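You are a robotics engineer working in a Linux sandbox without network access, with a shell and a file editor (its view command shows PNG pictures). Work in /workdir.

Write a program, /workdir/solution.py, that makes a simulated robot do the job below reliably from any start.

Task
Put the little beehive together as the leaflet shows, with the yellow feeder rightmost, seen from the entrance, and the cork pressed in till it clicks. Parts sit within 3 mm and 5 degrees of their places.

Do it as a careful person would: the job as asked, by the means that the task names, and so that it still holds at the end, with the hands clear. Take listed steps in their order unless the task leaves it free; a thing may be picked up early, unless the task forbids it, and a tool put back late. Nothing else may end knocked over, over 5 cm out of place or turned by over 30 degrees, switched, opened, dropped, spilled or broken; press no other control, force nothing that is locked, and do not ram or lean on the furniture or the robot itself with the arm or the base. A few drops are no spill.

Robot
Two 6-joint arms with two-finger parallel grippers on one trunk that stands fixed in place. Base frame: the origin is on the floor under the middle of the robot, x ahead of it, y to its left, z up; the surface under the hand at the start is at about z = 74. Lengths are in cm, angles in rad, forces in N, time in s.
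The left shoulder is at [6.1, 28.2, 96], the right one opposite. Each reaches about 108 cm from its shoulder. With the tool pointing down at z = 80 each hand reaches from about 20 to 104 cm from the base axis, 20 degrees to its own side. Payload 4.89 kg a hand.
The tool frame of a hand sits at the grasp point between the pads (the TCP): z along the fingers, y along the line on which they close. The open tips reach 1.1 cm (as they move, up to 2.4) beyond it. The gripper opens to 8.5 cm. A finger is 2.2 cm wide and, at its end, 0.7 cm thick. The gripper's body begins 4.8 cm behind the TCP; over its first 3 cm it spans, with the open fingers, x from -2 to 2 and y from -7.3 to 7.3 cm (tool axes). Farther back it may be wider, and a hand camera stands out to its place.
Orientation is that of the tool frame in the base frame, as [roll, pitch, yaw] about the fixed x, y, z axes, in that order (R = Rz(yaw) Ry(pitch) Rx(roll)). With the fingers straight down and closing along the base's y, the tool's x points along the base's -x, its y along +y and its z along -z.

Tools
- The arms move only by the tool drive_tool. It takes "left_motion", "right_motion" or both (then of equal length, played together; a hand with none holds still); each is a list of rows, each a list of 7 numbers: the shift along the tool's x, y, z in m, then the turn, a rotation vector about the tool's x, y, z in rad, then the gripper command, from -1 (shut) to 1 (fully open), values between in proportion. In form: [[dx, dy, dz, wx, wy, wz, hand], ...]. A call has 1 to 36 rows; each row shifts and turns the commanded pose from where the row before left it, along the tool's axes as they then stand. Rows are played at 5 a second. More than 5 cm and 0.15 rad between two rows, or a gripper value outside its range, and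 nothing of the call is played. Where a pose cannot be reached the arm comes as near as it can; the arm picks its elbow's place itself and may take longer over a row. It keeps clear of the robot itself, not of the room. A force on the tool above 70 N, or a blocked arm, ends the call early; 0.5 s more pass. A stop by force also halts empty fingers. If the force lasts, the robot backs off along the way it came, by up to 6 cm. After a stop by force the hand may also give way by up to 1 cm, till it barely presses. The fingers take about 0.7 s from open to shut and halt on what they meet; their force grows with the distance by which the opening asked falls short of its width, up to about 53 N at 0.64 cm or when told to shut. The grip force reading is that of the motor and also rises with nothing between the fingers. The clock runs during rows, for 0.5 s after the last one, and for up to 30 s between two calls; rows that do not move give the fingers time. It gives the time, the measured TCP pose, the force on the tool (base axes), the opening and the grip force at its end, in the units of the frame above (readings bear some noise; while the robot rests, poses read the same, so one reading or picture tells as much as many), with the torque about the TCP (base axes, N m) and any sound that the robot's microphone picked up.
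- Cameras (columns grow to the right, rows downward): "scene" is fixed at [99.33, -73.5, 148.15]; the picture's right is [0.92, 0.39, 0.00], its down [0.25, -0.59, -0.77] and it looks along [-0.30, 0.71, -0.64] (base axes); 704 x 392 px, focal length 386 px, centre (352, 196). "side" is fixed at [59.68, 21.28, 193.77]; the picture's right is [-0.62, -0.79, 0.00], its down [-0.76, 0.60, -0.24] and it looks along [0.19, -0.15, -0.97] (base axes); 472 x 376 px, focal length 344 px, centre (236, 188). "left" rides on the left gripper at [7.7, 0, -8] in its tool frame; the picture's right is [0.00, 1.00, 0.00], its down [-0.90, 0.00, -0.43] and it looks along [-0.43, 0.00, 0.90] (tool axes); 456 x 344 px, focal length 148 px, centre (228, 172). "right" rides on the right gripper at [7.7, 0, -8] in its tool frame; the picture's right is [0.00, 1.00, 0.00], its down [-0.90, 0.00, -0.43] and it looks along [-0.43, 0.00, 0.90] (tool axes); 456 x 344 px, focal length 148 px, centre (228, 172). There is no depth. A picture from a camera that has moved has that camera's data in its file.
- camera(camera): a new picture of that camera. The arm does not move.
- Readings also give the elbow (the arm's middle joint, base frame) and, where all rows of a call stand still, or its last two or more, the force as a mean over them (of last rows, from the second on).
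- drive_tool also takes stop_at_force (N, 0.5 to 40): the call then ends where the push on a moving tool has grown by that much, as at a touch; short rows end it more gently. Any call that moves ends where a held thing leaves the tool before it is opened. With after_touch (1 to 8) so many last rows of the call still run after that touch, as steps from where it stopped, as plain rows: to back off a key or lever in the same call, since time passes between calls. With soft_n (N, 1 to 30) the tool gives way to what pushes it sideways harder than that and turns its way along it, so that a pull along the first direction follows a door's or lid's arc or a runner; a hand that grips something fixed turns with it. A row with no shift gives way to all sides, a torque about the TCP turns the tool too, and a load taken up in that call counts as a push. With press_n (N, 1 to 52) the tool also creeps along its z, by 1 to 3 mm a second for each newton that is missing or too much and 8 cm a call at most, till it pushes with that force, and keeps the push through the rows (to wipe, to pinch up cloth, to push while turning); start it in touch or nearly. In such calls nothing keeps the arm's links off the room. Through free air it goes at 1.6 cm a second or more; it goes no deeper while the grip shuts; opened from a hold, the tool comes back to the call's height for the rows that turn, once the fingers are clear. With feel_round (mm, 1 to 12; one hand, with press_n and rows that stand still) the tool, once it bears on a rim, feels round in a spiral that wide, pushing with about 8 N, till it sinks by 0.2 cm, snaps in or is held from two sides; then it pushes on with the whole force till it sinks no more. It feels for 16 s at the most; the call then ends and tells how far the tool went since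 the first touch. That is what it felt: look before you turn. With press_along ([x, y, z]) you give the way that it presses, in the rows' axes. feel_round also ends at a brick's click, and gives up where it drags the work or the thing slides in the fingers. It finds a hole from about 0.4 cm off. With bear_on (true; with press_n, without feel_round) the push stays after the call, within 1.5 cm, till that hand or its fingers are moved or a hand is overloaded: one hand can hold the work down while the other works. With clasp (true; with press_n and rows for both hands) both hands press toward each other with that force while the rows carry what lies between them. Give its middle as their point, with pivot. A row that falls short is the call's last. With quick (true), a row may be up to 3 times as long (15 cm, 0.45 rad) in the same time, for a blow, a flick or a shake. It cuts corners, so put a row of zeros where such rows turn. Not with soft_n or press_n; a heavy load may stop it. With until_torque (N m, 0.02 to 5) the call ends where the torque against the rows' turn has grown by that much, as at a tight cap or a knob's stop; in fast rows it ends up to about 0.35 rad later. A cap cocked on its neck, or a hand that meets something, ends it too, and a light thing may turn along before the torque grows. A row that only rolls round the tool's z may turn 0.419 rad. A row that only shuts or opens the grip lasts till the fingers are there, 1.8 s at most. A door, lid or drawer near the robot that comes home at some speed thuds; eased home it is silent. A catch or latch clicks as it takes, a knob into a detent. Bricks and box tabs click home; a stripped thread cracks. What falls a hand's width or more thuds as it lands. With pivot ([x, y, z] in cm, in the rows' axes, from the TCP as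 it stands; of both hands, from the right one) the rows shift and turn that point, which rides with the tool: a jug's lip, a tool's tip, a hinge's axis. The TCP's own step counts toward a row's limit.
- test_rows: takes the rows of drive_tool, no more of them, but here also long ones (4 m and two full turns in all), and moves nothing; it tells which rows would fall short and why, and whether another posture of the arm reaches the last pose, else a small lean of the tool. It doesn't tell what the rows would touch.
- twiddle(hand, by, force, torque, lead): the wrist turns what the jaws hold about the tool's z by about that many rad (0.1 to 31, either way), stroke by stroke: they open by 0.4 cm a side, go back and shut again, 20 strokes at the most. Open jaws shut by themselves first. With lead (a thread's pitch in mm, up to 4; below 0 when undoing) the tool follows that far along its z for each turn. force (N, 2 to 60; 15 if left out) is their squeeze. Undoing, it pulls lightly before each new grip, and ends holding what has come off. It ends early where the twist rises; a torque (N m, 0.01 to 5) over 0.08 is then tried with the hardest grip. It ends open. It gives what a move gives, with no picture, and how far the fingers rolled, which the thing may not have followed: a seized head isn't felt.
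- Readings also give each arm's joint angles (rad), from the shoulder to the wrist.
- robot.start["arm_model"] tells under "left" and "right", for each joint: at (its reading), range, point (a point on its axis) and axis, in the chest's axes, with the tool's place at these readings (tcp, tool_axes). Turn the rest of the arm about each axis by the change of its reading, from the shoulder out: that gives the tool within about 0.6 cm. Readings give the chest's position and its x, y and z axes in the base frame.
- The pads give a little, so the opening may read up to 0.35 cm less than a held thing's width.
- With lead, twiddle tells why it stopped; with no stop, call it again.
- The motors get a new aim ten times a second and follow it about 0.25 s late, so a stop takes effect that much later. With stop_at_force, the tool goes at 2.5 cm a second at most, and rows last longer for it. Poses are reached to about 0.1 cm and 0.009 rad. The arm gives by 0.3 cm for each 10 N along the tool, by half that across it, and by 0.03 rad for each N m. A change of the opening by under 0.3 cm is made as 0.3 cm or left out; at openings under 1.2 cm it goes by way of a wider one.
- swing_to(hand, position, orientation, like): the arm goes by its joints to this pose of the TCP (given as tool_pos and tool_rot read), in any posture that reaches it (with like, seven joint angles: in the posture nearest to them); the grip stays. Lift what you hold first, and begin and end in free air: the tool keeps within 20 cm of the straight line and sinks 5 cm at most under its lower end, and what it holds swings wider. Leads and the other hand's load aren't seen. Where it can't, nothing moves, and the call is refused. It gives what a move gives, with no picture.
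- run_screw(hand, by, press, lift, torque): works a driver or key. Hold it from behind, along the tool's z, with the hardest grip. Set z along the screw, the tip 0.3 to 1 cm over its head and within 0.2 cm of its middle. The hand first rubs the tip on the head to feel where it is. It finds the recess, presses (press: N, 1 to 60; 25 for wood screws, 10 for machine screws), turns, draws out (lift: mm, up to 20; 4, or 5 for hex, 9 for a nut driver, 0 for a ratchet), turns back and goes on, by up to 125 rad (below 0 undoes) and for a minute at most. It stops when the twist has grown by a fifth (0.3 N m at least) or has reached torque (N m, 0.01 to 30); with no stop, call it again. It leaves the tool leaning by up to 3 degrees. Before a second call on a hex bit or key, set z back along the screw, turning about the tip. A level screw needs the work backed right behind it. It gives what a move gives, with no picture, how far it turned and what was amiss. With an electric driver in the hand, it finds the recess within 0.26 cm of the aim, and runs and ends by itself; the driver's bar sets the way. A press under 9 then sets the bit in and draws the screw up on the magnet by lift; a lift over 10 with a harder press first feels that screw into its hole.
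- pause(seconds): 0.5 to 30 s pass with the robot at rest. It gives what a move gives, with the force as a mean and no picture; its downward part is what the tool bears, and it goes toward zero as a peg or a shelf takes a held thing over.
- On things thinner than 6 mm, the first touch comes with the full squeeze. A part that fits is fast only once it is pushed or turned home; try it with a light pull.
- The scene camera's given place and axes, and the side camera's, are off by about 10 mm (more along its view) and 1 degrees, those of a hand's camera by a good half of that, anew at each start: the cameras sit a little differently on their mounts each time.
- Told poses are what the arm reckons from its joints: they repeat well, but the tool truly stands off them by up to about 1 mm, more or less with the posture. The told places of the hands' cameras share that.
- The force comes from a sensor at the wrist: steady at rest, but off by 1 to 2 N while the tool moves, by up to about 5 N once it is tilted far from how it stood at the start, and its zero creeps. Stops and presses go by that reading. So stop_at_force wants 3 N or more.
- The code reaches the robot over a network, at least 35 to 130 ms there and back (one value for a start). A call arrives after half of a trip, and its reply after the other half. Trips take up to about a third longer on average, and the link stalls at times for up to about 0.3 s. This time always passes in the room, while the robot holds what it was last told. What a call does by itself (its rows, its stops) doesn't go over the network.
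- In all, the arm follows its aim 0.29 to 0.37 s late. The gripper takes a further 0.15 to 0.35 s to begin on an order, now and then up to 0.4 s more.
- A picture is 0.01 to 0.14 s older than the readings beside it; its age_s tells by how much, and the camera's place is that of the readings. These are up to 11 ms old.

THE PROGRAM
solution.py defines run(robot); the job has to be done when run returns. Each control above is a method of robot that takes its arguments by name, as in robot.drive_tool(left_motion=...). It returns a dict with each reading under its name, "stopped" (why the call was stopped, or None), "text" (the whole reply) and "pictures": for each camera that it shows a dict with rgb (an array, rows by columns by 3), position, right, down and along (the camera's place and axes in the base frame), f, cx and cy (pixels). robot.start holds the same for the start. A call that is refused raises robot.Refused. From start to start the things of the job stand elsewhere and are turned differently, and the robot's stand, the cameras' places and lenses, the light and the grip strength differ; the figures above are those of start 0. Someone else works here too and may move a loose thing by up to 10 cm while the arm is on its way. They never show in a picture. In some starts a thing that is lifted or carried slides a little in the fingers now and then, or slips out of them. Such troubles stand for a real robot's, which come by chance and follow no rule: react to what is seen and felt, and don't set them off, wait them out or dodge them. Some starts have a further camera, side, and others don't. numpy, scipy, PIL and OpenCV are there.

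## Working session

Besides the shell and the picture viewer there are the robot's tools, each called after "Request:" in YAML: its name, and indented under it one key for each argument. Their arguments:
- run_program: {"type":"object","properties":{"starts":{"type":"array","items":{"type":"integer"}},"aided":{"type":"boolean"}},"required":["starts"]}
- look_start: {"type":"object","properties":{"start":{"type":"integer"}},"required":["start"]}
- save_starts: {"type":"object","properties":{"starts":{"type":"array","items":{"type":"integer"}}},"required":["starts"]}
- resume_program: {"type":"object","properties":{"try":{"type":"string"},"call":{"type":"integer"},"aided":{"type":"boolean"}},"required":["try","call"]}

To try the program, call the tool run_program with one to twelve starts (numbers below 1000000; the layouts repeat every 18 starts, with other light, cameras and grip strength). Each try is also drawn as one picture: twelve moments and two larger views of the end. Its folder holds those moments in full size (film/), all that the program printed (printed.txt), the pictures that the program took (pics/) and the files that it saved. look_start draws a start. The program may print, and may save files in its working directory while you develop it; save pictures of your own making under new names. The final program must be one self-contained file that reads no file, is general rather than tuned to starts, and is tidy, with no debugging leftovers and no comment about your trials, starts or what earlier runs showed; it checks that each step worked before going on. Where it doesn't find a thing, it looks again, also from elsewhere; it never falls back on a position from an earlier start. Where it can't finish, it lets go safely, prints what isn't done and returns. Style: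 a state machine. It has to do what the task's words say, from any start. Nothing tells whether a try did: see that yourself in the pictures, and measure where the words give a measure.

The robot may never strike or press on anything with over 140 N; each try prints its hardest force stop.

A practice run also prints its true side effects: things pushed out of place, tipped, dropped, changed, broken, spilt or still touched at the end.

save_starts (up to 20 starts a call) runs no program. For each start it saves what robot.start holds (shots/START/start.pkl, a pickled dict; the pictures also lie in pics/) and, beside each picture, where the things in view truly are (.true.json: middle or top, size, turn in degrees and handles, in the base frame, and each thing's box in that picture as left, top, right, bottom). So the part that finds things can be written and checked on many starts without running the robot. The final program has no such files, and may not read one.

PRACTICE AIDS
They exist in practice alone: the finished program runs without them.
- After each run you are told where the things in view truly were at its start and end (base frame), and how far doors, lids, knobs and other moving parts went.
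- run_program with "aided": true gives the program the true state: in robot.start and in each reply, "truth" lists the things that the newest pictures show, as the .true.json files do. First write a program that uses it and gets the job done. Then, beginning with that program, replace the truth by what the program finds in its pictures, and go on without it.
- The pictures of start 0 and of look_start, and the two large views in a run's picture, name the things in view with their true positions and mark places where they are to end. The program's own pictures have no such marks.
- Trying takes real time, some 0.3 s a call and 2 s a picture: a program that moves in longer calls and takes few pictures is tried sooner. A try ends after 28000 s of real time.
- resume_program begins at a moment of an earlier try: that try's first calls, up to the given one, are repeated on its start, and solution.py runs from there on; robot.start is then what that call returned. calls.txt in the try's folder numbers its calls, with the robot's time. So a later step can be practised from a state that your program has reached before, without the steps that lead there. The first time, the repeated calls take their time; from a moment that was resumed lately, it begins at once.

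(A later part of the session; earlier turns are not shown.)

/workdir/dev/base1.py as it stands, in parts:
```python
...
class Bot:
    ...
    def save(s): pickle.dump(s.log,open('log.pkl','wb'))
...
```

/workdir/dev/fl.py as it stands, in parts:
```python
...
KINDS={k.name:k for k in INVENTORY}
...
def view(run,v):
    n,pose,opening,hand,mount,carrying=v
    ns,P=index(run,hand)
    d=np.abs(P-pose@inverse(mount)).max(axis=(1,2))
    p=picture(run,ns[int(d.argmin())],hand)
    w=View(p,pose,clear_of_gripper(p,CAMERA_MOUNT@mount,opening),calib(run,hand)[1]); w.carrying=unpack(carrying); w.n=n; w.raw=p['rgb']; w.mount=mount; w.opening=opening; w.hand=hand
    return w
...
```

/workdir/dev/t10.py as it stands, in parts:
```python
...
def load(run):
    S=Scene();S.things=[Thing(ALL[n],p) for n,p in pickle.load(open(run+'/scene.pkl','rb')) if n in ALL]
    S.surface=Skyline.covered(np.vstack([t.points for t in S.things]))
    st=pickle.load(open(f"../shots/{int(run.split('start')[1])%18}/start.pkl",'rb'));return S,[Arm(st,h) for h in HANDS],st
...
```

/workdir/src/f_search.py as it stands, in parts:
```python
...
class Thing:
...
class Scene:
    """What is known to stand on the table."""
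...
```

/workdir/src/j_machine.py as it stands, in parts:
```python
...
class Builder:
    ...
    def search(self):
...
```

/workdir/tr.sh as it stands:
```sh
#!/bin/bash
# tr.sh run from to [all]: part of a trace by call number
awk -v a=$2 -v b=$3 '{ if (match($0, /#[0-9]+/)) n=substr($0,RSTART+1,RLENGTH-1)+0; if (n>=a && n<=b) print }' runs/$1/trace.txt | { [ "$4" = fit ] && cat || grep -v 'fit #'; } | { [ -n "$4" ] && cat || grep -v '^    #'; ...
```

Request:
run_program:
  starts: [60,61,62,63,64,65,66,67,68,69,70,71]
  aided: true

```text
start 60: the program ran to its end; ended at 365 s after 203 calls; force stops 0; side effects: none; picture: runs/025_start60/film.png
truly, at the start (base frame, cm): hive floor middle [83.1, 0.1, 75.9], turned 13.0 degrees; entrance block middle [67.1, 6.3, 75.0], turned -163.0 degrees; deep hive box middle [101.4, 40.8, 79.8], turned -175.0 degrees; deep frame middle [71.4, 42.3, 80.5], turned -29.0 degrees; deep frame middle [79.0, 38.1, 80.5], turned -29.0 degrees; deep frame middle [82.7, 36.1, 80.5], turned -29.0 degrees; frame feeder middle [75.2, 40.2, 80.5], turned -29.0 degrees; queen excluder middle [72.2, 19.8, 75.5], turned 1.0 degrees; shallow hive box middle [98.1, -42.9, 78.2], turned -12.0 degrees; shallow frame middle [68.8, -39.1, 78.9], turned -10.0 degrees; shallow frame middle [63.2, -40.7, 77.3], turned -179.0 degrees; shallow frame middle [97.3, -21.5, 77.3], turned 140.0 degrees; shallow frame middle [81.5, -41.3, 78.9], turned -10.0 degrees; inner cover middle [100.1, 20.3, 75.5], turned -10.0 degrees; hive roof middle [73.6, -22.9, 76.7], turned -1.0 degrees; cork bung middle [67.8, 0.7, 75.1], turned -124.0 degrees
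truly, at the end (base frame, cm): hive floor middle [79.5, -0.4, 75.9], turned 76.0 degrees; entrance block middle [84.2, -1.7, 76.2], turned -104.0 degrees; deep hive box middle [78.0, -0.1, 83.0], turned 76.0 degrees; deep frame middle [76.6, -5.3, 83.1], turned -104.0 degrees; deep frame middle [77.6, -1.9, 83.1], turned -104.0 degrees; deep frame middle [78.4, 1.5, 83.1], turned -104.0 degrees; frame feeder middle [79.4, 5.0, 83.1], turned -104.0 degrees; queen excluder middle [72.2, 19.8, 75.5], turned 1.0 degrees; shallow hive box middle [98.1, -42.9, 78.2], turned -12.0 degrees; shallow frame middle [68.8, -39.1, 78.9], turned -10.0 degrees; shallow frame middle [63.2, -40.7, 77.3], turned -179.0 degrees; shallow frame middle [97.3, -21.5, 77.3], turned 140.0 degrees; shallow frame middle [81.5, -41.3, 78.9], turned -10.0 degrees; inner cover middle [100.1, 20.3, 75.5], turned -10.0 degrees; hive roof middle [80.9, -18.8, 76.7], turned -2.0 degrees; cork bung middle [67.8, 0.7, 75.1], turned -124.0 degrees
#191 DROP feeder in carry at [79.25, 4.85, 102.19]
#193 carry TROUBLE Trouble('the feeder left the fingers')
#201 found feeder [78.7  6.4 83.3] up [ 0.03 -1.   -0.04] err [-0.67  1.42  0.25] yaw -1.1 tilt 92.3/0
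Not done (no grasp and no way were found for the next part): feeder, queen excluder, shallow box, shallow frame, shallow frame, shallow frame, shallow frame, inner cover, cork, roof
calls 203 real 673

start 61: the program ran to its end; ended at 764 s after 465 calls; force stops 0; side effects: none; picture: runs/025_start61/film.png
truly, at the start (base frame, cm): hive floor middle [82.5, 6.4, 75.9], turned -90.0 degrees; entrance block middle [64.9, 8.5, 75.0], turned -65.0 degrees; deep hive box middle [94.8, 43.0, 79.8], turned 7.0 degrees; deep frame middle [66.5, 44.3, 80.5], turned 5.0 degrees; deep frame middle [75.1, 45.1, 80.5], turned 5.0 degrees; deep frame middle [79.4, 45.5, 80.5], turned 5.0 degrees; frame feeder middle [70.8, 44.7, 80.5], turned 5.0 degrees; queen excluder middle [74.0, 26.1, 75.5], turned -1.0 degrees; shallow hive box middle [95.3, -12.5, 78.2], turned -174.0 degrees; shallow frame middle [85.2, -29.0, 77.3], turned -29.0 degrees; shallow frame middle [93.7, -39.9, 77.3], turned 102.0 degrees; shallow frame middle [73.3, -28.1, 78.1], turned -82.0 degrees; shallow frame middle [94.7, -28.8, 77.3], turned 42.0 degrees; inner cover middle [105.6, 19.0, 75.5], turned 64.0 degrees; hive roof middle [74.5, -14.5, 76.7], turned 0.0 degrees; cork bung middle [68.0, -3.3, 75.1], turned -167.0 degrees
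truly, at the end (base frame, cm): hive floor middle [82.2, 6.5, 75.9], turned -90.0 degrees; entrance block middle [77.4, 6.4, 76.2], turned -90.0 degrees; deep hive box middle [83.6, 6.4, 83.0], turned -90.0 degrees; deep frame middle [83.5, 4.8, 83.1], turned -90.0 degrees; deep frame middle [83.7, 11.6, 83.1], turned -90.0 degrees; deep frame middle [83.7, 8.2, 83.1], turned -89.0 degrees; frame feeder middle [83.7, 1.2, 83.1], turned -90.0 degrees; queen excluder middle [83.5, 6.5, 89.8], turned -90.0 degrees; shallow hive box middle [83.6, 6.4, 94.9], turned -89.0 degrees; shallow frame middle [83.6, 8.1, 95.0], turned -89.0 degrees; shallow frame middle [83.6, 11.8, 95.0], turned 91.0 degrees; shallow frame middle [83.6, 4.7, 95.0], turned 90.0 degrees; shallow frame middle [85.8, -4.5, 77.3], turned 93.0 degrees; inner cover middle [105.6, 19.0, 75.5], turned 64.0 degrees; hive roof middle [74.5, -14.5, 76.7], turned 0.0 degrees; cork bung middle [68.0, -3.3, 75.1], turned -167.0 degrees
#74 DROP deep frame in grasp at [75.15, 44.62, 98.26]
#76 grasp TROUBLE Trouble('the deep frame left the fingers')
#84 found deep frame [75.1 45.2 80.6] up [0.01 0.01 1.  ] err [0.   0.07 0.09] yaw -0.4 tilt 0.7/0
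#179 DROP feeder in grasp at [70.94, 44.24, 87.43]
#181 grasp TROUBLE Trouble('the left arm fell short of its pose')
#274 DROP shallow frame in carry at [87.27, -7.09, 107.95]
#276 carry TROUBLE Trouble('the shallow frame left the fingers')
#284 found shallow frame [85.8 -4.5 77.3] up [-0.03 -0.    1.  ] err [-0.02  0.03  0.03] yaw -0.3 tilt 2.0/0
#418 grasp TROUBLE Trouble("the shallow frame wasn't between the fingers")
#424 grasp TROUBLE Trouble("the shallow frame wasn't between the fingers")
Not done (no grasp and no way were found for the next part): shallow frame, inner cover, cork, roof
calls 465 real 1145

start 62: the program ran to its end; ended at 728 s after 387 calls; force stops 0; side effects: none; picture: runs/025_start62/film.png
truly, at the start (base frame, cm): hive floor middle [81.4, -5.6, 75.9], turned -89.0 degrees; entrance block middle [67.2, -1.9, 75.0], turned -54.0 degrees; deep hive box middle [95.6, 37.4, 79.8], turned 145.0 degrees; deep frame middle [65.7, 29.2, 80.5], turned 3.0 degrees; deep frame middle [74.2, 29.7, 80.5], turned 3.0 degrees; deep frame middle [78.5, 30.0, 80.5], turned 3.0 degrees; frame feeder middle [70.0, 29.5, 80.5], turned 3.0 degrees; queen excluder middle [77.0, 13.0, 75.5], turned 6.0 degrees; shallow hive box middle [97.1, -45.7, 78.2], turned 111.0 degrees; shallow frame middle [70.4, -41.2, 78.9], turned -1.0 degrees; shallow frame middle [74.7, -41.3, 78.9], turned -1.0 degrees; shallow frame middle [79.0, -41.3, 78.9], turned -1.0 degrees; shallow frame middle [83.3, -41.4, 78.9], turned -1.0 degrees; inner cover middle [107.3, 9.7, 75.5], turned -56.0 degrees; hive roof middle [73.6, -24.1, 76.7], turned 2.0 degrees; cork bung middle [67.7, -11.7, 75.1], turned -30.0 degrees
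truly, at the end (base frame, cm): hive floor middle [81.4, -5.6, 75.9], turned -89.0 degrees; entrance block middle [76.5, -5.7, 76.2], turned -88.0 degrees; deep hive box middle [82.8, -5.4, 83.0], turned 91.0 degrees; deep frame middle [82.6, -0.1, 83.1], turned -89.0 degrees; deep frame middle [82.9, -7.1, 83.1], turned 91.0 degrees; deep frame middle [82.8, -3.6, 83.1], turned 91.0 degrees; frame feeder middle [82.9, -10.6, 83.1], turned 91.0 degrees; queen excluder middle [82.7, -5.4, 89.8], turned 92.0 degrees; shallow hive box middle [82.6, -5.4, 94.9], turned 92.0 degrees; shallow frame middle [82.4, -0.1, 95.0], turned 92.0 degrees; shallow frame middle [74.7, -41.3, 78.9], turned -1.0 degrees; shallow frame middle [83.6, -8.2, 93.6], turned 169.0 degrees; shallow frame middle [82.5, -3.6, 95.0], turned 92.0 degrees; inner cover middle [107.3, 9.7, 75.5], turned -56.0 degrees; hive roof middle [73.6, -24.1, 76.7], turned 2.0 degrees; cork bung middle [67.7, -11.7, 75.1], turned -30.0 degrees
#290 DROP shallow frame in carry at [83.74, -9.58, 108.96]
#292 carry TROUBLE Trouble('the shallow frame left the fingers')
Not done (not found: shallow frame): shallow frame, shallow frame, inner cover, cork, roof
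calls 387 real 836

start 63: the program ran to its end; ended at 394 s after 240 calls; force stops 0; side effects: none; picture: runs/025_start63/film.png
truly, at the start (base frame, cm): hive floor middle [81.1, -0.1, 75.9], turned -93.0 degrees; entrance block middle [68.6, 4.2, 75.0], turned 89.0 degrees; deep hive box middle [101.8, 38.7, 79.8], turned -9.0 degrees; deep frame middle [67.6, 43.2, 80.5], turned -19.0 degrees; deep frame middle [75.7, 40.4, 80.5], turned -19.0 degrees; deep frame middle [79.8, 39.0, 80.5], turned -19.0 degrees; frame feeder middle [71.6, 41.8, 80.5], turned -19.0 degrees; queen excluder middle [75.3, 19.3, 75.5], turned 3.0 degrees; shallow hive box middle [92.9, -30.4, 78.2], turned -93.0 degrees; shallow frame middle [66.5, -41.1, 78.9], turned -3.0 degrees; shallow frame middle [70.8, -41.3, 78.9], turned -3.0 degrees; shallow frame middle [75.1, -41.6, 78.9], turned -3.0 degrees; shallow frame middle [99.2, -13.9, 77.3], turned -86.0 degrees; inner cover middle [104.2, 15.8, 75.5], turned -12.0 degrees; hive roof middle [72.4, -18.7, 76.7], turned 2.0 degrees; cork bung middle [68.1, -4.1, 75.1], turned 52.0 degrees
truly, at the end (base frame, cm): hive floor middle [81.2, -0.1, 75.9], turned -93.0 degrees; entrance block middle [76.3, 0.1, 76.2], turned 87.0 degrees; deep hive box middle [82.8, -0.1, 83.0], turned -93.0 degrees; deep frame middle [83.0, 5.2, 83.1], turned -93.0 degrees; deep frame middle [82.8, 1.6, 83.1], turned -93.0 degrees; deep frame middle [92.7, 29.9, 74.9], turned -75.0 degrees; frame feeder middle [71.7, 41.9, 80.5], turned -18.0 degrees; queen excluder middle [75.2, 19.3, 75.5], turned 3.0 degrees; shallow hive box middle [92.9, -30.4, 78.2], turned -93.0 degrees; shallow frame middle [66.5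, -41.1, 78.9], turned -3.0 degrees; shallow frame middle [70.8, -41.3, 78.9], turned -3.0 degrees; shallow frame middle [75.1, -41.6, 78.9], turned -3.0 degrees; shallow frame middle [99.2, -13.9, 77.3], turned -86.0 degrees; inner cover middle [104.2, 15.8, 75.5], turned -12.0 degrees; hive roof middle [72.4, -18.7, 76.7], turned 2.0 degrees; cork bung middle [68.1, -4.1, 75.1], turned 52.0 degrees
#126 DROP deep frame in grasp at [79.61, 38.43, 91.47]
#128 grasp TROUBLE Trouble('the deep frame left the fingers')
#136 found deep frame [79.9 39.3 80.8] up [-0.02 -0.06  1.  ] err [ 0.12 -0.11  0.03] yaw 0.3 tilt 3.5/3
#227 seat TROUBLE Trouble("the deep frame doesn't go into its place")
#228 DROP deep frame in carry at [92.89, 22.82, 93.3]
#230 carry TROUBLE Trouble('the deep frame left the fingers')
#238 found deep frame [92.6 29.9 74.8] up [1.   0.01 0.03] err [-0.06  0.01 -0.07] yaw -0.5 tilt 88.5/89
Not done (no grasp and no way were found for the next part): deep frame, feeder, queen excluder, shallow box, shallow frame, shallow frame, shallow frame, shallow frame, inner cover, cork, roof
calls 240 real 628

start 64: the program ran to its end; ended at 497 s after 223 calls; force stops 0; side effects: none; picture: runs/025_start64/film.png
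truly, at the start (base frame, cm): hive floor middle [79.0, 0.3, 75.9], turned -92.0 degrees; entrance block middle [65.4, 1.9, 75.0], turned 78.0 degrees; deep hive box middle [96.2, 40.9, 79.8], turned 113.0 degrees; deep frame middle [65.6, 37.4, 80.5], turned 2.0 degrees; deep frame middle [74.1, 37.7, 80.5], turned 2.0 degrees; deep frame middle [78.4, 37.9, 80.5], turned 2.0 degrees; frame feeder middle [69.8, 37.5, 80.5], turned 2.0 degrees; queen excluder middle [73.5, 20.7, 75.5], turned 11.0 degrees; shallow hive box middle [98.7, -20.3, 78.2], turned -105.0 degrees; shallow frame middle [65.2, -35.5, 78.9], turned 2.0 degrees; shallow frame middle [74.2, -46.3, 77.3], turned -82.0 degrees; shallow frame middle [88.9, -41.0, 77.3], turned -139.0 degrees; shallow frame middle [78.1, -35.1, 78.9], turned 2.0 degrees; inner cover middle [98.6, 19.5, 75.5], turned -9.0 degrees; hive roof middle [74.5, -19.5, 76.7], turned 0.0 degrees; cork bung middle [102.0, -4.4, 75.1], turned 71.0 degrees
truly, at the end (base frame, cm): hive floor middle [79.0, 0.3, 75.9], turned -92.0 degrees; entrance block middle [74.1, 0.3, 76.2], turned 88.0 degrees; deep hive box middle [80.5, 0.4, 83.0], turned 88.0 degrees; deep frame middle [80.7, 5.7, 83.1], turned -92.0 degrees; deep frame middle [80.4, -1.4, 83.1], turned -92.0 degrees; deep frame middle [80.7, 2.1, 83.1], turned -92.0 degrees; frame feeder middle [69.8, 37.5, 80.5], turned 2.0 degrees; queen excluder middle [73.5, 20.7, 75.5], turned 11.0 degrees; shallow hive box middle [98.7, -20.3, 78.2], turned -105.0 degrees; shallow frame middle [65.2, -35.5, 78.9], turned 2.0 degrees; shallow frame middle [74.2, -46.3, 77.3], turned -82.0 degrees; shallow frame middle [88.9, -41.0, 77.3], turned -139.0 degrees; shallow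 frame middle [78.1, -35.1, 78.9], turned 2.0 degrees; inner cover middle [98.6, 19.5, 75.5], turned -9.0 degrees; hive roof middle [74.5, -19.5, 76.7], turned 0.0 degrees; cork bung middle [102.0, -4.4, 75.1], turned 71.0 degrees
#131 DROP deep frame in carry at [80.18, -1.44, 101.82]
#133 carry TROUBLE Trouble('the deep frame left the fingers')
Not done (not found: deep frame): deep frame, feeder, queen excluder, shallow box, shallow frame, shallow frame, shallow frame, shallow frame, inner cover, cork, roof
calls 223 real 707

start 65: the program ran to its end; ended at 448 s after 219 calls; force stops 0; side effects: none; picture: runs/025_start65/film.png
truly, at the start (base frame, cm): hive floor middle [83.5, 10.0, 75.9], turned -90.0 degrees; entrance block middle [69.7, 16.6, 75.0], turned 122.0 degrees; deep hive box middle [95.3, 52.5, 79.8], turned 10.0 degrees; deep frame middle [67.0, 48.3, 80.5], turned -6.0 degrees; deep frame middle [75.5, 47.4, 80.5], turned -6.0 degrees; deep frame middle [79.8, 47.0, 80.5], turned -6.0 degrees; frame feeder middle [71.3, 47.9, 80.5], turned -6.0 degrees; queen excluder middle [72.9, 30.9, 75.5], turned -2.0 degrees; shallow hive box middle [96.1, -30.3, 78.2], turned 125.0 degrees; shallow frame middle [67.4, -25.2, 78.9], turned 3.0 degrees; shallow frame middle [62.4, -23.4, 77.3], turned 3.0 degrees; shallow frame middle [74.7, -36.4, 77.3], turned -108.0 degrees; shallow frame middle [96.7, 2.8, 77.3], turned 9.0 degrees; inner cover middle [98.6, 30.6, 75.5], turned -161.0 degrees; hive roof middle [77.2, -8.6, 76.7], turned 2.0 degrees; cork bung middle [66.8, 4.2, 75.1], turned 27.0 degrees
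truly, at the end (base frame, cm): hive floor middle [83.5, 10.0, 75.9], turned -90.0 degrees; entrance block middle [78.6, 10.0, 76.2], turned 90.0 degrees; deep hive box middle [84.9, 10.1, 83.0], turned -90.0 degrees; deep frame middle [85.0, 15.4, 83.1], turned -90.0 degrees; deep frame middle [80.0, 21.4, 79.3], turned -75.0 degrees; deep frame middle [79.8, 47.0, 80.5], turned -6.0 degrees; frame feeder middle [71.2, 47.9, 80.5], turned -6.0 degrees; queen excluder middle [72.9, 30.9, 75.5], turned -2.0 degrees; shallow hive box middle [96.1, -30.3, 78.2], turned 125.0 degrees; shallow frame middle [67.4, -25.2, 78.9], turned 3.0 degrees; shallow frame middle [62.4, -23.4, 77.3], turned 3.0 degrees; shallow frame middle [74.7, -36.4, 77.3], turned -108.0 degrees; shallow frame middle [96.7, 2.8, 77.3], turned 9.0 degrees; inner cover middle [98.6, 30.6, 75.5], turned -161.0 degrees; hive roof middle [77.2, -8.6, 76.7], turned 2.0 degrees; cork bung middle [66.8, 4.2, 75.1], turned 27.0 degrees
#74 DROP deep frame in grasp at [75.48, 47.05, 88.45]
#76 grasp TROUBLE Trouble('the deep frame left the fingers')
#85 found deep frame [75.7 47.5 80.6] up [-0.04 -0.    1.  ] err [0.16 0.07 0.12] yaw 0.1 tilt 2.3/0
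#93 grasp TROUBLE Trouble('the deep frame left the fingers')
#102 found deep frame [67.  48.4 80.5] up [-0.02 -0.01  1.  ] err [0.1  0.05 0.04] yaw 0.3 tilt 1.2/0
#152 DROP deep frame in carry at [89.17, 24.23, 101.55]
#154 carry TROUBLE Trouble('the deep frame left the fingers')
Not done (not found: deep frame): deep frame, deep frame, feeder, queen excluder, shallow box, shallow frame, shallow frame, shallow frame, shallow frame, inner cover, cork, roof
calls 219 real 697

start 66: the program ran to its end; ended at 356 s after 140 calls; force stops 0; side effects: none; picture: runs/025_start66/film.png
truly, at the start (base frame, cm): hive floor middle [83.5, 10.0, 75.9], turned -90.0 degrees; entrance block middle [66.6, 3.0, 75.0], turned -8.0 degrees; deep hive box middle [100.3, 56.1, 79.8], turned -31.0 degrees; deep frame middle [66.8, 48.6, 80.5], turned 19.0 degrees; deep frame middle [74.9, 51.4, 80.5], turned 19.0 degrees; deep frame middle [79.0, 52.7, 80.5], turned 19.0 degrees; frame feeder middle [70.8, 50.0, 80.5], turned 19.0 degrees; queen excluder middle [73.3, 29.4, 75.5], turned -1.0 degrees; shallow hive box middle [98.5, -33.8, 78.2], turned -177.0 degrees; shallow frame middle [91.0, -10.8, 77.3], turned -92.0 degrees; shallow frame middle [75.5, -31.4, 78.9], turned 16.0 degrees; shallow frame middle [61.8, -25.1, 77.3], turned 177.0 degrees; shallow frame middle [83.7, -29.0, 78.9], turned 16.0 degrees; inner cover middle [93.6, 31.4, 75.5], turned 85.0 degrees; hive roof middle [73.3, -9.3, 76.7], turned 0.0 degrees; cork bung middle [96.3, 8.0, 75.1], turned -69.0 degrees
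truly, at the end (base frame, cm): hive floor middle [87.1, 8.0, 75.9], turned -71.0 degrees; entrance block middle [82.5, 6.4, 76.2], turned -71.0 degrees; deep hive box middle [73.7, 7.9, 81.4], turned -89.0 degrees; deep frame middle [66.8, 48.6, 80.5], turned 19.0 degrees; deep frame middle [74.9, 51.4, 80.5], turned 19.0 degrees; deep frame middle [79.0, 52.7, 80.5], turned 19.0 degrees; frame feeder middle [70.8, 50.0, 80.5], turned 19.0 degrees; queen excluder middle [73.3, 29.4, 75.5], turned -1.0 degrees; shallow hive box middle [98.5, -33.8, 78.2], turned -177.0 degrees; shallow frame middle [91.0, -10.8, 77.3], turned -92.0 degrees; shallow frame middle [75.5, -31.4, 78.9], turned 16.0 degrees; shallow frame middle [61.8, -25.1, 77.3], turned 177.0 degrees; shallow frame middle [83.7, -29.0, 78.9], turned 16.0 degrees; inner cover middle [93.6, 31.4, 75.5], turned 85.0 degrees; hive roof middle [74.2, -12.1, 76.7], turned -5.0 degrees; cork bung middle [64.0, 12.0, 75.1], turned -52.0 degrees
#71 DROP deep box in carry at [85.33, 15.29, 93.1]
#73 carry TROUBLE Trouble('the deep box left the fingers')
Not done (not found: deep box): deep box, deep frame, deep frame, deep frame, feeder, queen excluder, shallow box, shallow frame, shallow frame, shallow frame, shallow frame, inner cover, cork, roof
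calls 140 real 664

start 67: the program ran to its end; ended at 478 s after 205 calls; force stops 1, the hardest at 84 N; side effects: none; picture: runs/025_start67/film.png
truly, at the start (base frame, cm): hive floor middle [83.0, 5.8, 75.9], turned -94.0 degrees; entrance block middle [67.3, 2.4, 75.0], turned 64.0 degrees; deep hive box middle [101.7, 36.1, 79.8], turned -89.0 degrees; deep frame middle [65.7, 43.9, 80.5], turned -10.0 degrees; deep frame middle [74.2, 42.4, 80.5], turned -10.0 degrees; deep frame middle [78.4, 41.6, 80.5], turned -10.0 degrees; frame feeder middle [69.9, 43.1, 80.5], turned -10.0 degrees; queen excluder middle [72.8, 24.7, 75.5], turned 0.0 degrees; shallow hive box middle [97.0, -18.0, 78.2], turned -120.0 degrees; shallow frame middle [93.1, -40.1, 77.3], turned 81.0 degrees; shallow frame middle [68.9, -32.3, 78.9], turned 0.0 degrees; shallow frame middle [73.2, -32.3, 78.9], turned 0.0 degrees; shallow frame middle [85.1, -33.8, 77.3], turned -106.0 degrees; inner cover middle [105.3, 16.5, 75.5], turned -10.0 degrees; hive roof middle [74.2, -15.4, 76.7], turned -7.0 degrees; cork bung middle [66.9, 10.3, 75.1], turned 73.0 degrees
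truly, at the end (base frame, cm): hive floor middle [91.4, 1.1, 75.9], turned 97.0 degrees; entrance block middle [96.1, 1.7, 76.2], turned 97.0 degrees; deep hive box middle [90.0, 12.1, 83.4], turned -104.0 degrees; deep frame middle [65.7, 43.9, 80.5], turned -10.0 degrees; deep frame middle [74.2, 42.4, 80.5], turned -10.0 degrees; deep frame middle [78.4, 41.6, 80.5], turned -10.0 degrees; frame feeder middle [69.9, 43.1, 80.5], turned -10.0 degrees; queen excluder middle [73.2, 25.4, 75.5], turned 3.0 degrees; shallow hive box middle [107.3, -22.9, 78.2], turned -98.0 degrees; shallow frame middle [93.1, -40.1, 77.3], turned 81.0 degrees; shallow frame middle [68.9, -32.3, 78.9], turned 0.0 degrees; shallow frame middle [73.2, -32.3, 78.9], turned 0.0 degrees; shallow frame middle [85.1, -33.8, 77.3], turned -106.0 degrees; inner cover middle [105.6, 16.7, 75.5], turned -10.0 degrees; hive roof middle [73.8, -15.5, 76.7], turned -7.0 degrees; cork bung middle [65.1, 12.2, 75.1], turned 161.0 degrees
#94 DROP deep box in carry at [80.23, -2.48, 96.21]
#96 carry TROUBLE Trouble('the deep box left the fingers')
#117 search TROUBLE Trouble('the right arm fell short of its pose')
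#129 found deep box [95.6 -6.3 79.8] up [0. 0. 1.] err [-0.09 -0.03 -0.04] yaw 0.5 tilt 0.1/0
#140 DROP deep box in carry at [73.84, 3.19, 92.37]
#142 carry TROUBLE Trouble('the deep box left the fingers')
Not done (not found: deep box): deep box, deep frame, deep frame, deep frame, feeder, queen excluder, shallow box, shallow frame, shallow frame, shallow frame, shallow frame, inner cover, cork, roof
calls 205 real 854

start 68: the program ran to its end; ended at 176 s after 81 calls; force stops 0; side effects: none; picture: runs/025_start68/film.png
truly, at the start (base frame, cm): hive floor middle [83.5, 0.0, 75.9], turned -90.0 degrees; entrance block middle [64.4, -5.2, 75.0], turned 108.0 degrees; deep hive box middle [98.6, 23.9, 79.8], turned -10.0 degrees; deep frame middle [71.0, 35.0, 80.5], turned 7.0 degrees; deep frame middle [79.6, 36.1, 80.5], turned 7.0 degrees; deep frame middle [83.8, 36.6, 80.5], turned 7.0 degrees; frame feeder middle [75.3, 35.5, 80.5], turned 7.0 degrees; queen excluder middle [76.2, 18.7, 75.5], turned 2.0 degrees; shallow hive box middle [100.0, -20.7, 78.2], turned 86.0 degrees; shallow frame middle [68.4, -35.5, 78.9], turned -14.0 degrees; shallow frame middle [62.3, -34.3, 77.3], turned -174.0 degrees; shallow frame middle [84.4, -46.2, 77.3], turned 6.0 degrees; shallow frame middle [95.9, -43.1, 77.3], turned 108.0 degrees; inner cover middle [100.5, 1.2, 75.5], turned -90.0 degrees; hive roof middle [73.6, -18.5, 76.7], turned 1.0 degrees; cork bung middle [69.1, 5.7, 75.1], turned 31.0 degrees
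truly, at the end (base frame, cm): hive floor middle [76.5, 0.1, 75.9], turned -90.0 degrees; entrance block middle [67.7, -8.7, 76.4], turned -77.0 degrees; deep hive box middle [98.6, 23.9, 79.8], turned -10.0 degrees; deep frame middle [71.0, 35.0, 80.5], turned 7.0 degrees; deep frame middle [79.6, 36.1, 80.5], turned 7.0 degrees; deep frame middle [83.8, 36.6, 80.5], turned 7.0 degrees; frame feeder middle [75.3, 35.5, 80.5], turned 7.0 degrees; queen excluder middle [76.2, 18.7, 75.5], turned 2.0 degrees; shallow hive box middle [100.0, -20.7, 78.2], turned 86.0 degrees; shallow frame middle [68.4, -35.5, 78.9], turned -14.0 degrees; shallow frame middle [62.3, -34.3, 77.3], turned -174.0 degrees; shallow frame middle [84.4, -46.2, 77.3], turned 6.0 degrees; shallow frame middle [95.9, -43.1, 77.3], turned 108.0 degrees; inner cover middle [100.5, 1.2, 75.5], turned -90.0 degrees; hive roof middle [73.6, -18.5, 76.7], turned 1.0 degrees; cork bung middle [89.9, -34.0, 75.1], turned -1.0 degrees
#69 DROP entrance block in carry at [68.59, -5.12, 84.69]
#71 carry TROUBLE Trouble('the entrance block left the fingers')
#79 found entrance block [67.8 -8.7 76.5] up [-0.43  0.15 -0.89] err [ 0.07 -0.02  0.13] yaw 39.6 tilt 153.2/153
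Not done (no grasp and no way were found for the next part): entrance block, deep box, deep frame, deep frame, deep frame, feeder, queen excluder, shallow box, shallow frame, shallow frame, shallow frame, shallow frame, inner cover, cork, roof
calls 81 real 438

start 69: the program ran to its end; ended at 505 s after 226 calls; force stops 0; side effects: none; picture: runs/025_start69/film.png
truly, at the start (base frame, cm): hive floor middle [86.9, -0.3, 75.9], turned -170.0 degrees; entrance block middle [73.0, 5.7, 75.0], turned 61.0 degrees; deep hive box middle [107.6, 41.8, 79.8], turned 30.0 degrees; deep frame middle [68.3, 38.7, 80.5], turned -19.0 degrees; deep frame middle [76.4, 35.9, 80.5], turned -19.0 degrees; deep frame middle [80.5, 34.5, 80.5], turned -19.0 degrees; frame feeder middle [72.4, 37.3, 80.5], turned -19.0 degrees; queen excluder middle [72.0, 18.4, 75.5], turned -1.0 degrees; shallow hive box middle [94.1, -45.6, 78.2], turned 104.0 degrees; shallow frame middle [66.8, -36.5, 78.9], turned 0.0 degrees; shallow frame middle [74.2, -46.5, 77.3], turned 107.0 degrees; shallow frame middle [99.0, -20.8, 77.3], turned 121.0 degrees; shallow frame middle [79.7, -36.5, 78.9], turned 0.0 degrees; inner cover middle [96.3, 19.6, 75.5], turned 8.0 degrees; hive roof middle [74.5, -19.5, 76.7], turned 0.0 degrees; cork bung middle [65.7, -0.2, 75.1], turned -93.0 degrees
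truly, at the end (base frame, cm): hive floor middle [77.6, 0.0, 75.9], turned 90.0 degrees; entrance block middle [82.4, 0.0, 76.2], turned -90.0 degrees; deep hive box middle [76.1, 0.1, 83.0], turned 90.0 degrees; deep frame middle [75.2, -1.0, 80.5], turned -30.0 degrees; deep frame middle [76.4, 35.9, 80.5], turned -19.0 degrees; deep frame middle [80.5, 34.5, 80.5], turned -19.0 degrees; frame feeder middle [72.4, 37.3, 80.5], turned -19.0 degrees; queen excluder middle [72.0, 18.4, 75.5], turned -1.0 degrees; shallow hive box middle [94.1, -45.6, 78.2], turned 104.0 degrees; shallow frame middle [66.8, -36.5, 78.9], turned 0.0 degrees; shallow frame middle [74.2, -46.5, 77.3], turned 107.0 degrees; shallow frame middle [99.0, -20.8, 77.3], turned 121.0 degrees; shallow frame middle [79.7, -36.5, 78.9], turned 0.0 degrees; inner cover middle [96.3, 19.6, 75.5], turned 8.0 degrees; hive roof middle [74.5, -19.5, 76.7], turned 0.0 degrees; cork bung middle [65.7, -0.2, 75.1], turned -93.0 degrees
#113 DROP deep frame in carry at [81.48, 5.21, 102.28]
#115 carry TROUBLE Trouble('the deep frame left the fingers')
#141 found deep frame [78.3  1.7 88.2] up [ 0.42  0.86 -0.29] err [3.11 2.73 7.65] yaw 73.9 tilt 107.0/84
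Not done (not found: deep frame): deep frame, deep frame, deep frame, feeder, queen excluder, shallow box, shallow frame, shallow frame, shallow frame, shallow frame, inner cover, cork, roof
calls 226 real 964

start 70: the program ran to its end; ended at 813 s after 411 calls; force stops 0; side effects: none; picture: runs/025_start70/film.png
truly, at the start (base frame, cm): hive floor middle [87.0, -4.2, 75.9], turned -91.0 degrees; entrance block middle [70.0, -7.3, 75.0], turned 17.0 degrees; deep hive box middle [99.2, 31.6, 79.8], turned 171.0 degrees; deep frame middle [66.4, 34.8, 80.5], turned -14.0 degrees; deep frame middle [74.8, 32.8, 80.5], turned -14.0 degrees; deep frame middle [79.0, 31.8, 80.5], turned -14.0 degrees; frame feeder middle [70.6, 33.8, 80.5], turned -14.0 degrees; queen excluder middle [72.7, 14.4, 75.5], turned 8.0 degrees; shallow hive box middle [96.0, -50.6, 78.2], turned -102.0 degrees; shallow frame middle [66.3, -47.6, 78.9], turned 9.0 degrees; shallow frame middle [70.5, -46.9, 78.9], turned 9.0 degrees; shallow frame middle [96.1, -23.4, 77.3], turned -178.0 degrees; shallow frame middle [79.0, -45.5, 78.9], turned 9.0 degrees; inner cover middle [94.0, 14.0, 75.5], turned 0.0 degrees; hive roof middle [76.8, -25.0, 76.7], turned 5.0 degrees; cork bung middle [70.0, -2.2, 75.1], turned 109.0 degrees
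truly, at the end (base frame, cm): hive floor middle [82.0, -6.0, 75.9], turned 94.0 degrees; entrance block middle [86.8, -5.6, 76.2], turned 94.0 degrees; deep hive box middle [91.8, -6.9, 83.6], turned 6.0 degrees; deep frame middle [89.9, -8.7, 84.2], turned 145.0 degrees; deep frame middle [92.6, -8.3, 83.1], turned 158.0 degrees; deep frame middle [95.0, -7.9, 82.1], turned 166.0 degrees; frame feeder middle [97.3, -7.4, 81.1], turned 177.0 degrees; queen excluder middle [92.5, -14.5, 83.6], turned -179.0 degrees; shallow hive box middle [96.0, -50.6, 78.2], turned -102.0 degrees; shallow frame middle [66.3, -47.6, 78.9], turned 9.0 degrees; shallow frame middle [70.5, -46.9, 78.9], turned 9.0 degrees; shallow frame middle [96.1, -23.4, 77.3], turned -178.0 degrees; shallow frame middle [79.0, -45.5, 78.9], turned 9.0 degrees; inner cover middle [94.0, 14.0, 75.5], turned 0.0 degrees; hive roof middle [76.8, -25.0, 76.7], turned 5.0 degrees; cork bung middle [70.0, -2.2, 75.1], turned 109.0 degrees
#118 DROP deep frame in carry at [80.43, 7.89, 102.2]
#120 carry TROUBLE Trouble('the deep frame left the fingers')
#140 found deep frame [71.1  3.8 79.4] up [ 0.02 -0.99  0.1 ] err [0.11 0.04 0.09] yaw -1.4 tilt 84.2/84
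#167 DROP deep frame in carry at [89.32, 27.99, 90.54]
#169 carry TROUBLE Trouble('the deep frame left the fingers')
#177 found deep frame [89.4 28.8 79. ] up [0.01 0.01 1.  ] err [0.12 0.14 0.12] yaw -0.2 tilt 0.7/0
#262 DROP feeder in grasp at [70.66, 33.44, 88.89]
#264 grasp TROUBLE Trouble('the feeder left the fingers')
#273 found feeder [70.7 34.  80.7] up [ 0.03 -0.    1.  ] err [-0.11  0.09  0.22] yaw 0.2 tilt 1.5/0
#280 DROP feeder in grasp at [70.71, 33.59, 91.84]
#282 grasp TROUBLE Trouble('the feeder left the fingers')
#290 found feeder [70.9 33.9 80.6] up [-0.04 -0.01  1.  ] err [0.25 0.05 0.15] yaw 0.3 tilt 2.4/0
#297 DROP feeder in grasp at [70.53, 33.66, 95.39]
#299 grasp TROUBLE Trouble('the feeder left the fingers')
#307 found feeder [70.9 33.7 80.7] up [-0.04  0.01  1.  ] err [ 0.3  -0.07  0.21] yaw 0.2 tilt 2.5/0
#345 DROP queen excluder in carry at [80.16, 2.33, 94.33]
#347 carry TROUBLE Trouble('the queen excluder left the fingers')
Not done (not found: queen excluder): queen excluder, shallow box, shallow frame, shallow frame, shallow frame, shallow frame, inner cover, cork, roof
calls 411 real 1031

start 71: the program ran to its end; ended at 179 s after 61 calls; force stops 0; side effects: none; picture: runs/025_start71/film.png
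truly, at the start (base frame, cm): hive floor middle [82.4, -0.4, 75.9], turned -88.0 degrees; entrance block middle [97.9, 6.5, 75.0], turned 64.0 degrees; deep hive box middle [93.7, 41.9, 79.8], turned 19.0 degrees; deep frame middle [65.4, 35.2, 80.5], turned 3.0 degrees; deep frame middle [73.9, 35.7, 80.5], turned 3.0 degrees; deep frame middle [78.2, 36.0, 80.5], turned 3.0 degrees; frame feeder middle [69.7, 35.5, 80.5], turned 3.0 degrees; queen excluder middle [73.0, 19.6, 75.5], turned 3.0 degrees; shallow hive box middle [97.9, -24.5, 78.2], turned -85.0 degrees; shallow frame middle [66.4, -35.4, 78.9], turned -2.0 degrees; shallow frame middle [70.7, -35.6, 78.9], turned -2.0 degrees; shallow frame middle [74.9, -35.8, 78.9], turned -2.0 degrees; shallow frame middle [87.9, -41.7, 77.3], turned 133.0 degrees; inner cover middle [107.3, 19.2, 75.5], turned 4.0 degrees; hive roof middle [77.2, -19.7, 76.7], turned 1.0 degrees; cork bung middle [68.5, -6.2, 75.1], turned -128.0 degrees
truly, at the end (base frame, cm): hive floor middle [82.4, -0.4, 75.9], turned -88.0 degrees; entrance block middle [97.9, 6.5, 75.0], turned 64.0 degrees; deep hive box middle [93.7, 41.9, 79.8], turned 19.0 degrees; deep frame middle [65.4, 35.2, 80.5], turned 3.0 degrees; deep frame middle [73.9, 35.7, 80.5], turned 3.0 degrees; deep frame middle [78.2, 36.0, 80.5], turned 3.0 degrees; frame feeder middle [69.7, 35.5, 80.5], turned 3.0 degrees; queen excluder middle [73.0, 19.6, 75.5], turned 3.0 degrees; shallow hive box middle [97.9, -24.5, 78.2], turned -85.0 degrees; shallow frame middle [66.4, -35.4, 78.9], turned -2.0 degrees; shallow frame middle [70.7, -35.6, 78.9], turned -2.0 degrees; shallow frame middle [74.9, -35.8, 78.9], turned -2.0 degrees; shallow frame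 middle [87.9, -41.7, 77.3], turned 133.0 degrees; inner cover middle [107.3, 19.2, 75.5], turned 4.0 degrees; hive roof middle [77.2, -19.7, 76.7], turned 1.0 degrees; cork bung middle [76.6, 11.2, 75.4], turned 98.0 degrees
#30 DROP cork in carry at [75.49, 1.68, 83.36]
#32 carry TROUBLE Trouble('the cork left the fingers')
#40 found cork [69.   2.1 75.2] up [-0.03 -0.   -1.  ] err [0.07 0.09 0.16] yaw 72.7 tilt 178.5/180
#49 DROP cork in carry at [73.46, 6.01, 84.13]
#51 carry TROUBLE Trouble('the cork left the fingers')
#59 found cork [76.7 11.4 75.2] up [-0.27 -0.28  0.92] err [ 0.12  0.17 -0.22] yaw -17.5 tilt 23.0/51
Not done (no grasp and no way were found for the next part): entrance block, deep box, deep frame, deep frame, deep frame, feeder, queen excluder, shallow box, shallow frame, shallow frame, shallow frame, shallow frame, inner cover, cork, roof
calls 61 real 561
```

View /workdir/runs/025_start70/film.png

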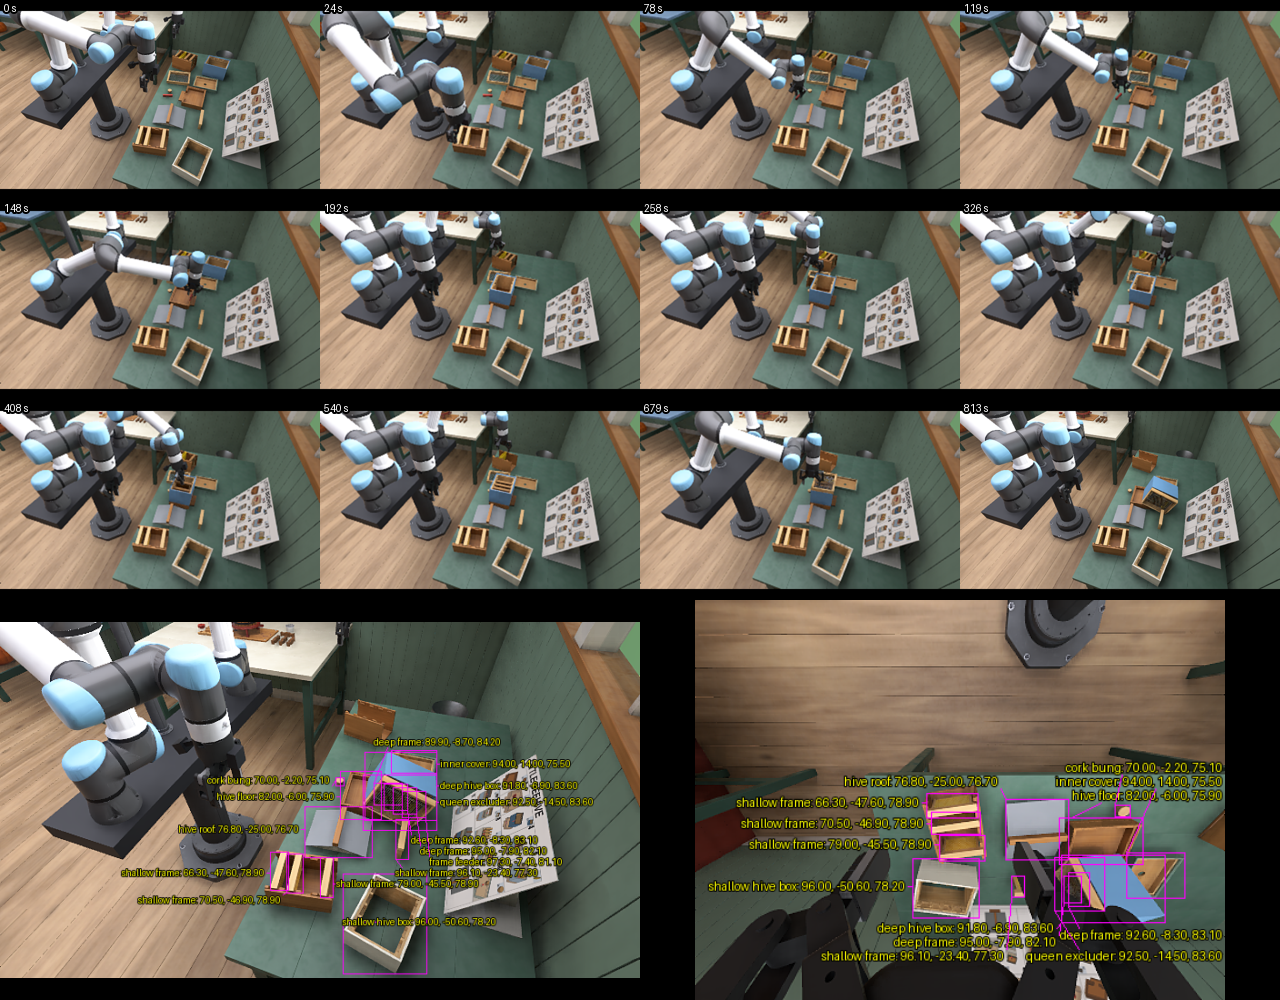

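```bash
cd /workdir
./tr.sh 025_start70 340 362 all | cut -c1-150; echo; grep -n "force" runs/025_start67/trace.txt | grep -v "stop_at_force': [0-9.]*} \[" | cut -c1-250 | head
```

```text
 #340 t626 l rows 2 [64.58, 13.46, 77.5] w 1.2 F [-0.7, 0.8, -0.2] T [-0.11, -0.14, 0.06]
 #341 t628 l rows 6 sf14 [64.52, 13.49, 79.42] w 1.2 F [-0.9, 1.0, -1.0] T [-0.14, -0.06, -0.02]
 hold [ 0.02 0. -0.08 0. 0.18 -0. ] err [0.06 0.09 0.03] yaw 0.2 tilt 0.2/0
CARRY #342 real 860
 #343 t631 l rows 7 [64.5, 13.51, 90.34] w 1.2 F [-1.1, 0.6, -1.3] T [-0.08, -0.05, -0.02]
 #344 t634 l rows 15 [83.1, -3.04, 94.27] w 1.2 F [-1.2, 0.9, -1.1] T [-0.02, -0.17, 0.0]
 hold [ 0.02 0. -0.08 0. 0.18 -0. ] err [ 0.03 -0.03 0.03] yaw -0.6 tilt 0.2/0
 hive [80.09 -5.87 74.07 -0.03 -0.04 89.96] err [0.08 0.03 0.12] yaw -0.0 tilt 0.0/0
 #347 t639 l rows 3 [80.16, 2.32, 94.32] w 0.0 F [-1.0, 0.6, 0.6] T [-0.07, -0.14, 0.0]
 TROUBLE Trouble('the queen excluder left the fingers')
RECOVER #347 real 869
 #348 t640 l rows 2 [80.16, 2.32, 94.33] w 3.0 F [-1.2, 0.7, 0.6] T [-0.08, -0.18, 0.01]
SEARCH #348 real 869
 #349 t644 l rows 16 [56.08, 46.24, 108.09] w 3.0 F [-0.8, 0.5, 0.6] T [-0.08, -0.13, -0.01]
 #350 t648 r rows 14 [79.61, -8.86, 101.85] w 2.97 F [-0.3, 0.0, -0.9] T [0.01, -0.07, -0.04]
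 #351 t650 r rows 2 [79.62, -8.82, 101.87] w 8.51 F [-0.2, 0.5, -0.7] T [-0.05, -0.05, -0.02]
 #353 t653 r rows 12 [77.14, -5.87, 101.89] w 8.51 F [0.0, 0.3, -1.0] T [-0.05, -0.07, -0.03]
 #355 t656 r rows 12 [79.61, -3.04, 101.9] w 8.51 F [-0.8, 0.5, -0.6] T [-0.11, -0.13, -0.03]
 station [80.13 -5.89 88.93]
 #357 t673 r rows 23 [73.41, -18.94, 87.01] w 8.51 F [0.3, 0.9, -0.6] T [-0.1, 0.01, -0.01]
 #359 t676 r rows 12 [67.02, -16.01, 87.04] w 8.51 F [0.7, 0.7, -1.1] T [-0.08, 0.08, -0.03]
 #361 t679 r rows 12 [73.53, -13.02, 92.09] w 8.51 F [-0.2, 1.0, -0.2] T [-0.16, -0.05, -0.02]
 station [ 74. -16. 74.]

281:    #115 t221 r rows 17  [92.43, -15.05, 89.67] w 8.52 F [-4.7, -1.8, -1.5] T [0.24, -0.27, 0.18] stops so far: 1, the hardest at 84 N stopped in row 9 (right hand): the force on the tool passed its limit at 84 N (the readings are from after the 
```

```bash
cd /workdir/dev; cat > s1.py <<'EOF'
"""s1.py run index [stations]: pictures of a search, with the truth of the sought kind"""
from fl import *
def searches(run): return pickle.load(open(f'/workdir/runs/{run}/search.pkl','rb'))
def scene_of(s):
    sc=Scene(); sc.things=[Thing(KINDS[n],p) for n,p in s['things']]; return sc
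if __name__=='__main__':
    rows=[]
    for a in sys.argv[1:]:
        run,i,st=a.split(':'); s=searches(run)[int(i)]; st=int(st)
        vs=[view(run,v) for v in s['views'][3*st:3*st+3]]
        rows.append(np.hstack([v.raw[:250,48:408] for v in vs]))
    Image.fromarray(np.vstack(rows)).save('/tmp/a.png')
EOF
python - <<'EOF'
from s1 import *
s=searches('025_start70')[-1]
for k,T in enumerate(s['truth']): print(s['views'][3*k][0],[(t['name'][:9],np.round(t['centre'],1).tolist(),t['tilt']) for t in T if t['name'] in('deep hive box','queen excluder')])
EOF
cd ..; ./tr.sh 025_start70 362 385 all | cut -c1-110; cd dev; python s1.py 025_start70:-1:0 025_start62:-1:0 025_start64:-1:0 025_start60:-1:0
```

```text
352 [('deep hive', [80.0, -5.9, 83.0], 0), ('queen exc', [80.0, -6.0, 89.8], 0)]
358 [('deep hive', [80.6, -6.3, 83.0], 0), ('queen exc', [80.7, -6.4, 89.8], 0)]
364 [('deep hive', [90.8, -3.4, 85.1], 62), ('queen exc', [93.3, -8.8, 88.2], 62)]
373 [('deep hive', [91.8, -6.9, 83.6], 90), ('queen exc', [92.5, -14.5, 83.6], 90)]
379 [('deep hive', [91.8, -6.9, 83.6], 90), ('queen exc', [92.5, -14.5, 83.6], 90)]
386 [('deep hive', [91.8, -6.9, 83.6], 90), ('queen exc', [92.5, -14.5, 83.6], 90)]
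392 [('deep hive', [91.8, -6.9, 83.6], 90), ('queen exc', [92.5, -14.5, 83.6], 90)]
399 [('deep hive', [91.8, -6.9, 83.6], 90), ('queen exc', [92.5, -14.5, 83.6], 90)]
405 [('deep hive', [91.8, -6.9, 83.6], 90), ('queen exc', [92.5, -14.5, 83.6], 90)]
 #363 t692 r rows 23 [95.68, -19.57, 88.22] w 8.04 F [9.2, -10.3, 16.8] T [0.12, 0.43, 0.4]
 #365 t695 r rows 12 [92.79, -15.52, 86.96] w 8.51 F [1.0, -2.9, 4.2] T [0.43, 0.17, 0.04]
 #367 t696 r rows 2 [92.84, -15.39, 87.49] w 8.51 F [0.9, -0.4, -0.7] T [-0.03, 0.03, -0.02]
 #368 t698 r rows 5 [93.19, -14.78, 87.89] w 8.51 F [0.9, 0.3, -0.7] T [-0.1, 0.04, -0.07]
 station [ 96. -16. 74.]
 #370 t707 r rows 17 [55.79, -46.06, 107.93] w 8.51 F [0.5, 0.5, -0.9] T [-0.08, 0.06, -0.02]
 #371 t710 l rows 14 [73.47, 13.1, 86.82] w 3.0 F [-0.8, 1.0, -0.5] T [-0.11, -0.08, -0.01]
 #372 t712 l rows 2 [73.47, 13.12, 86.84] w 8.51 F [-0.7, 1.0, -0.3] T [-0.12, -0.07, -0.01]
 #374 t716 l rows 12 [70.99, 15.99, 87.01] w 8.51 F [-0.1, 1.3, 0.1] T [-0.17, -0.03, -0.03]
 #376 t719 l rows 12 [73.52, 18.97, 86.97] w 8.51 F [-1.1, 0.4, 0.9] T [-0.05, -0.16, 0.01]
 station [74. 16. 74.]
 #378 t728 l rows 19 [91.36, 10.86, 87.99] w 8.51 F [-0.5, 1.7, -2.1] T [-0.14, -0.09, -0.07]
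 #380 t731 l rows 8 [93.0, 15.96, 87.02] w 8.51 F [0.1, 0.8, 0.4] T [-0.1, 0.05, -0.03]
 #382 t734 l rows 12 [95.53, 18.92, 86.97] w 8.51 F [-1.4, -0.3, 3.1] T [0.25, -0.19, 0.14]
 station [96. 16. 74.]
 #384 t742 l rows 16 [56.12, 46.31, 108.01] w 8.51 F [0.1, -0.2, 0.4] T [0.06, 0.02, -0.02]
 #385 t746 r rows 12 [73.44, -50.97, 86.9] w 8.51 F [-0.3, 0.1, -0.5] T [-0.01, -0.07, -0.02]
```

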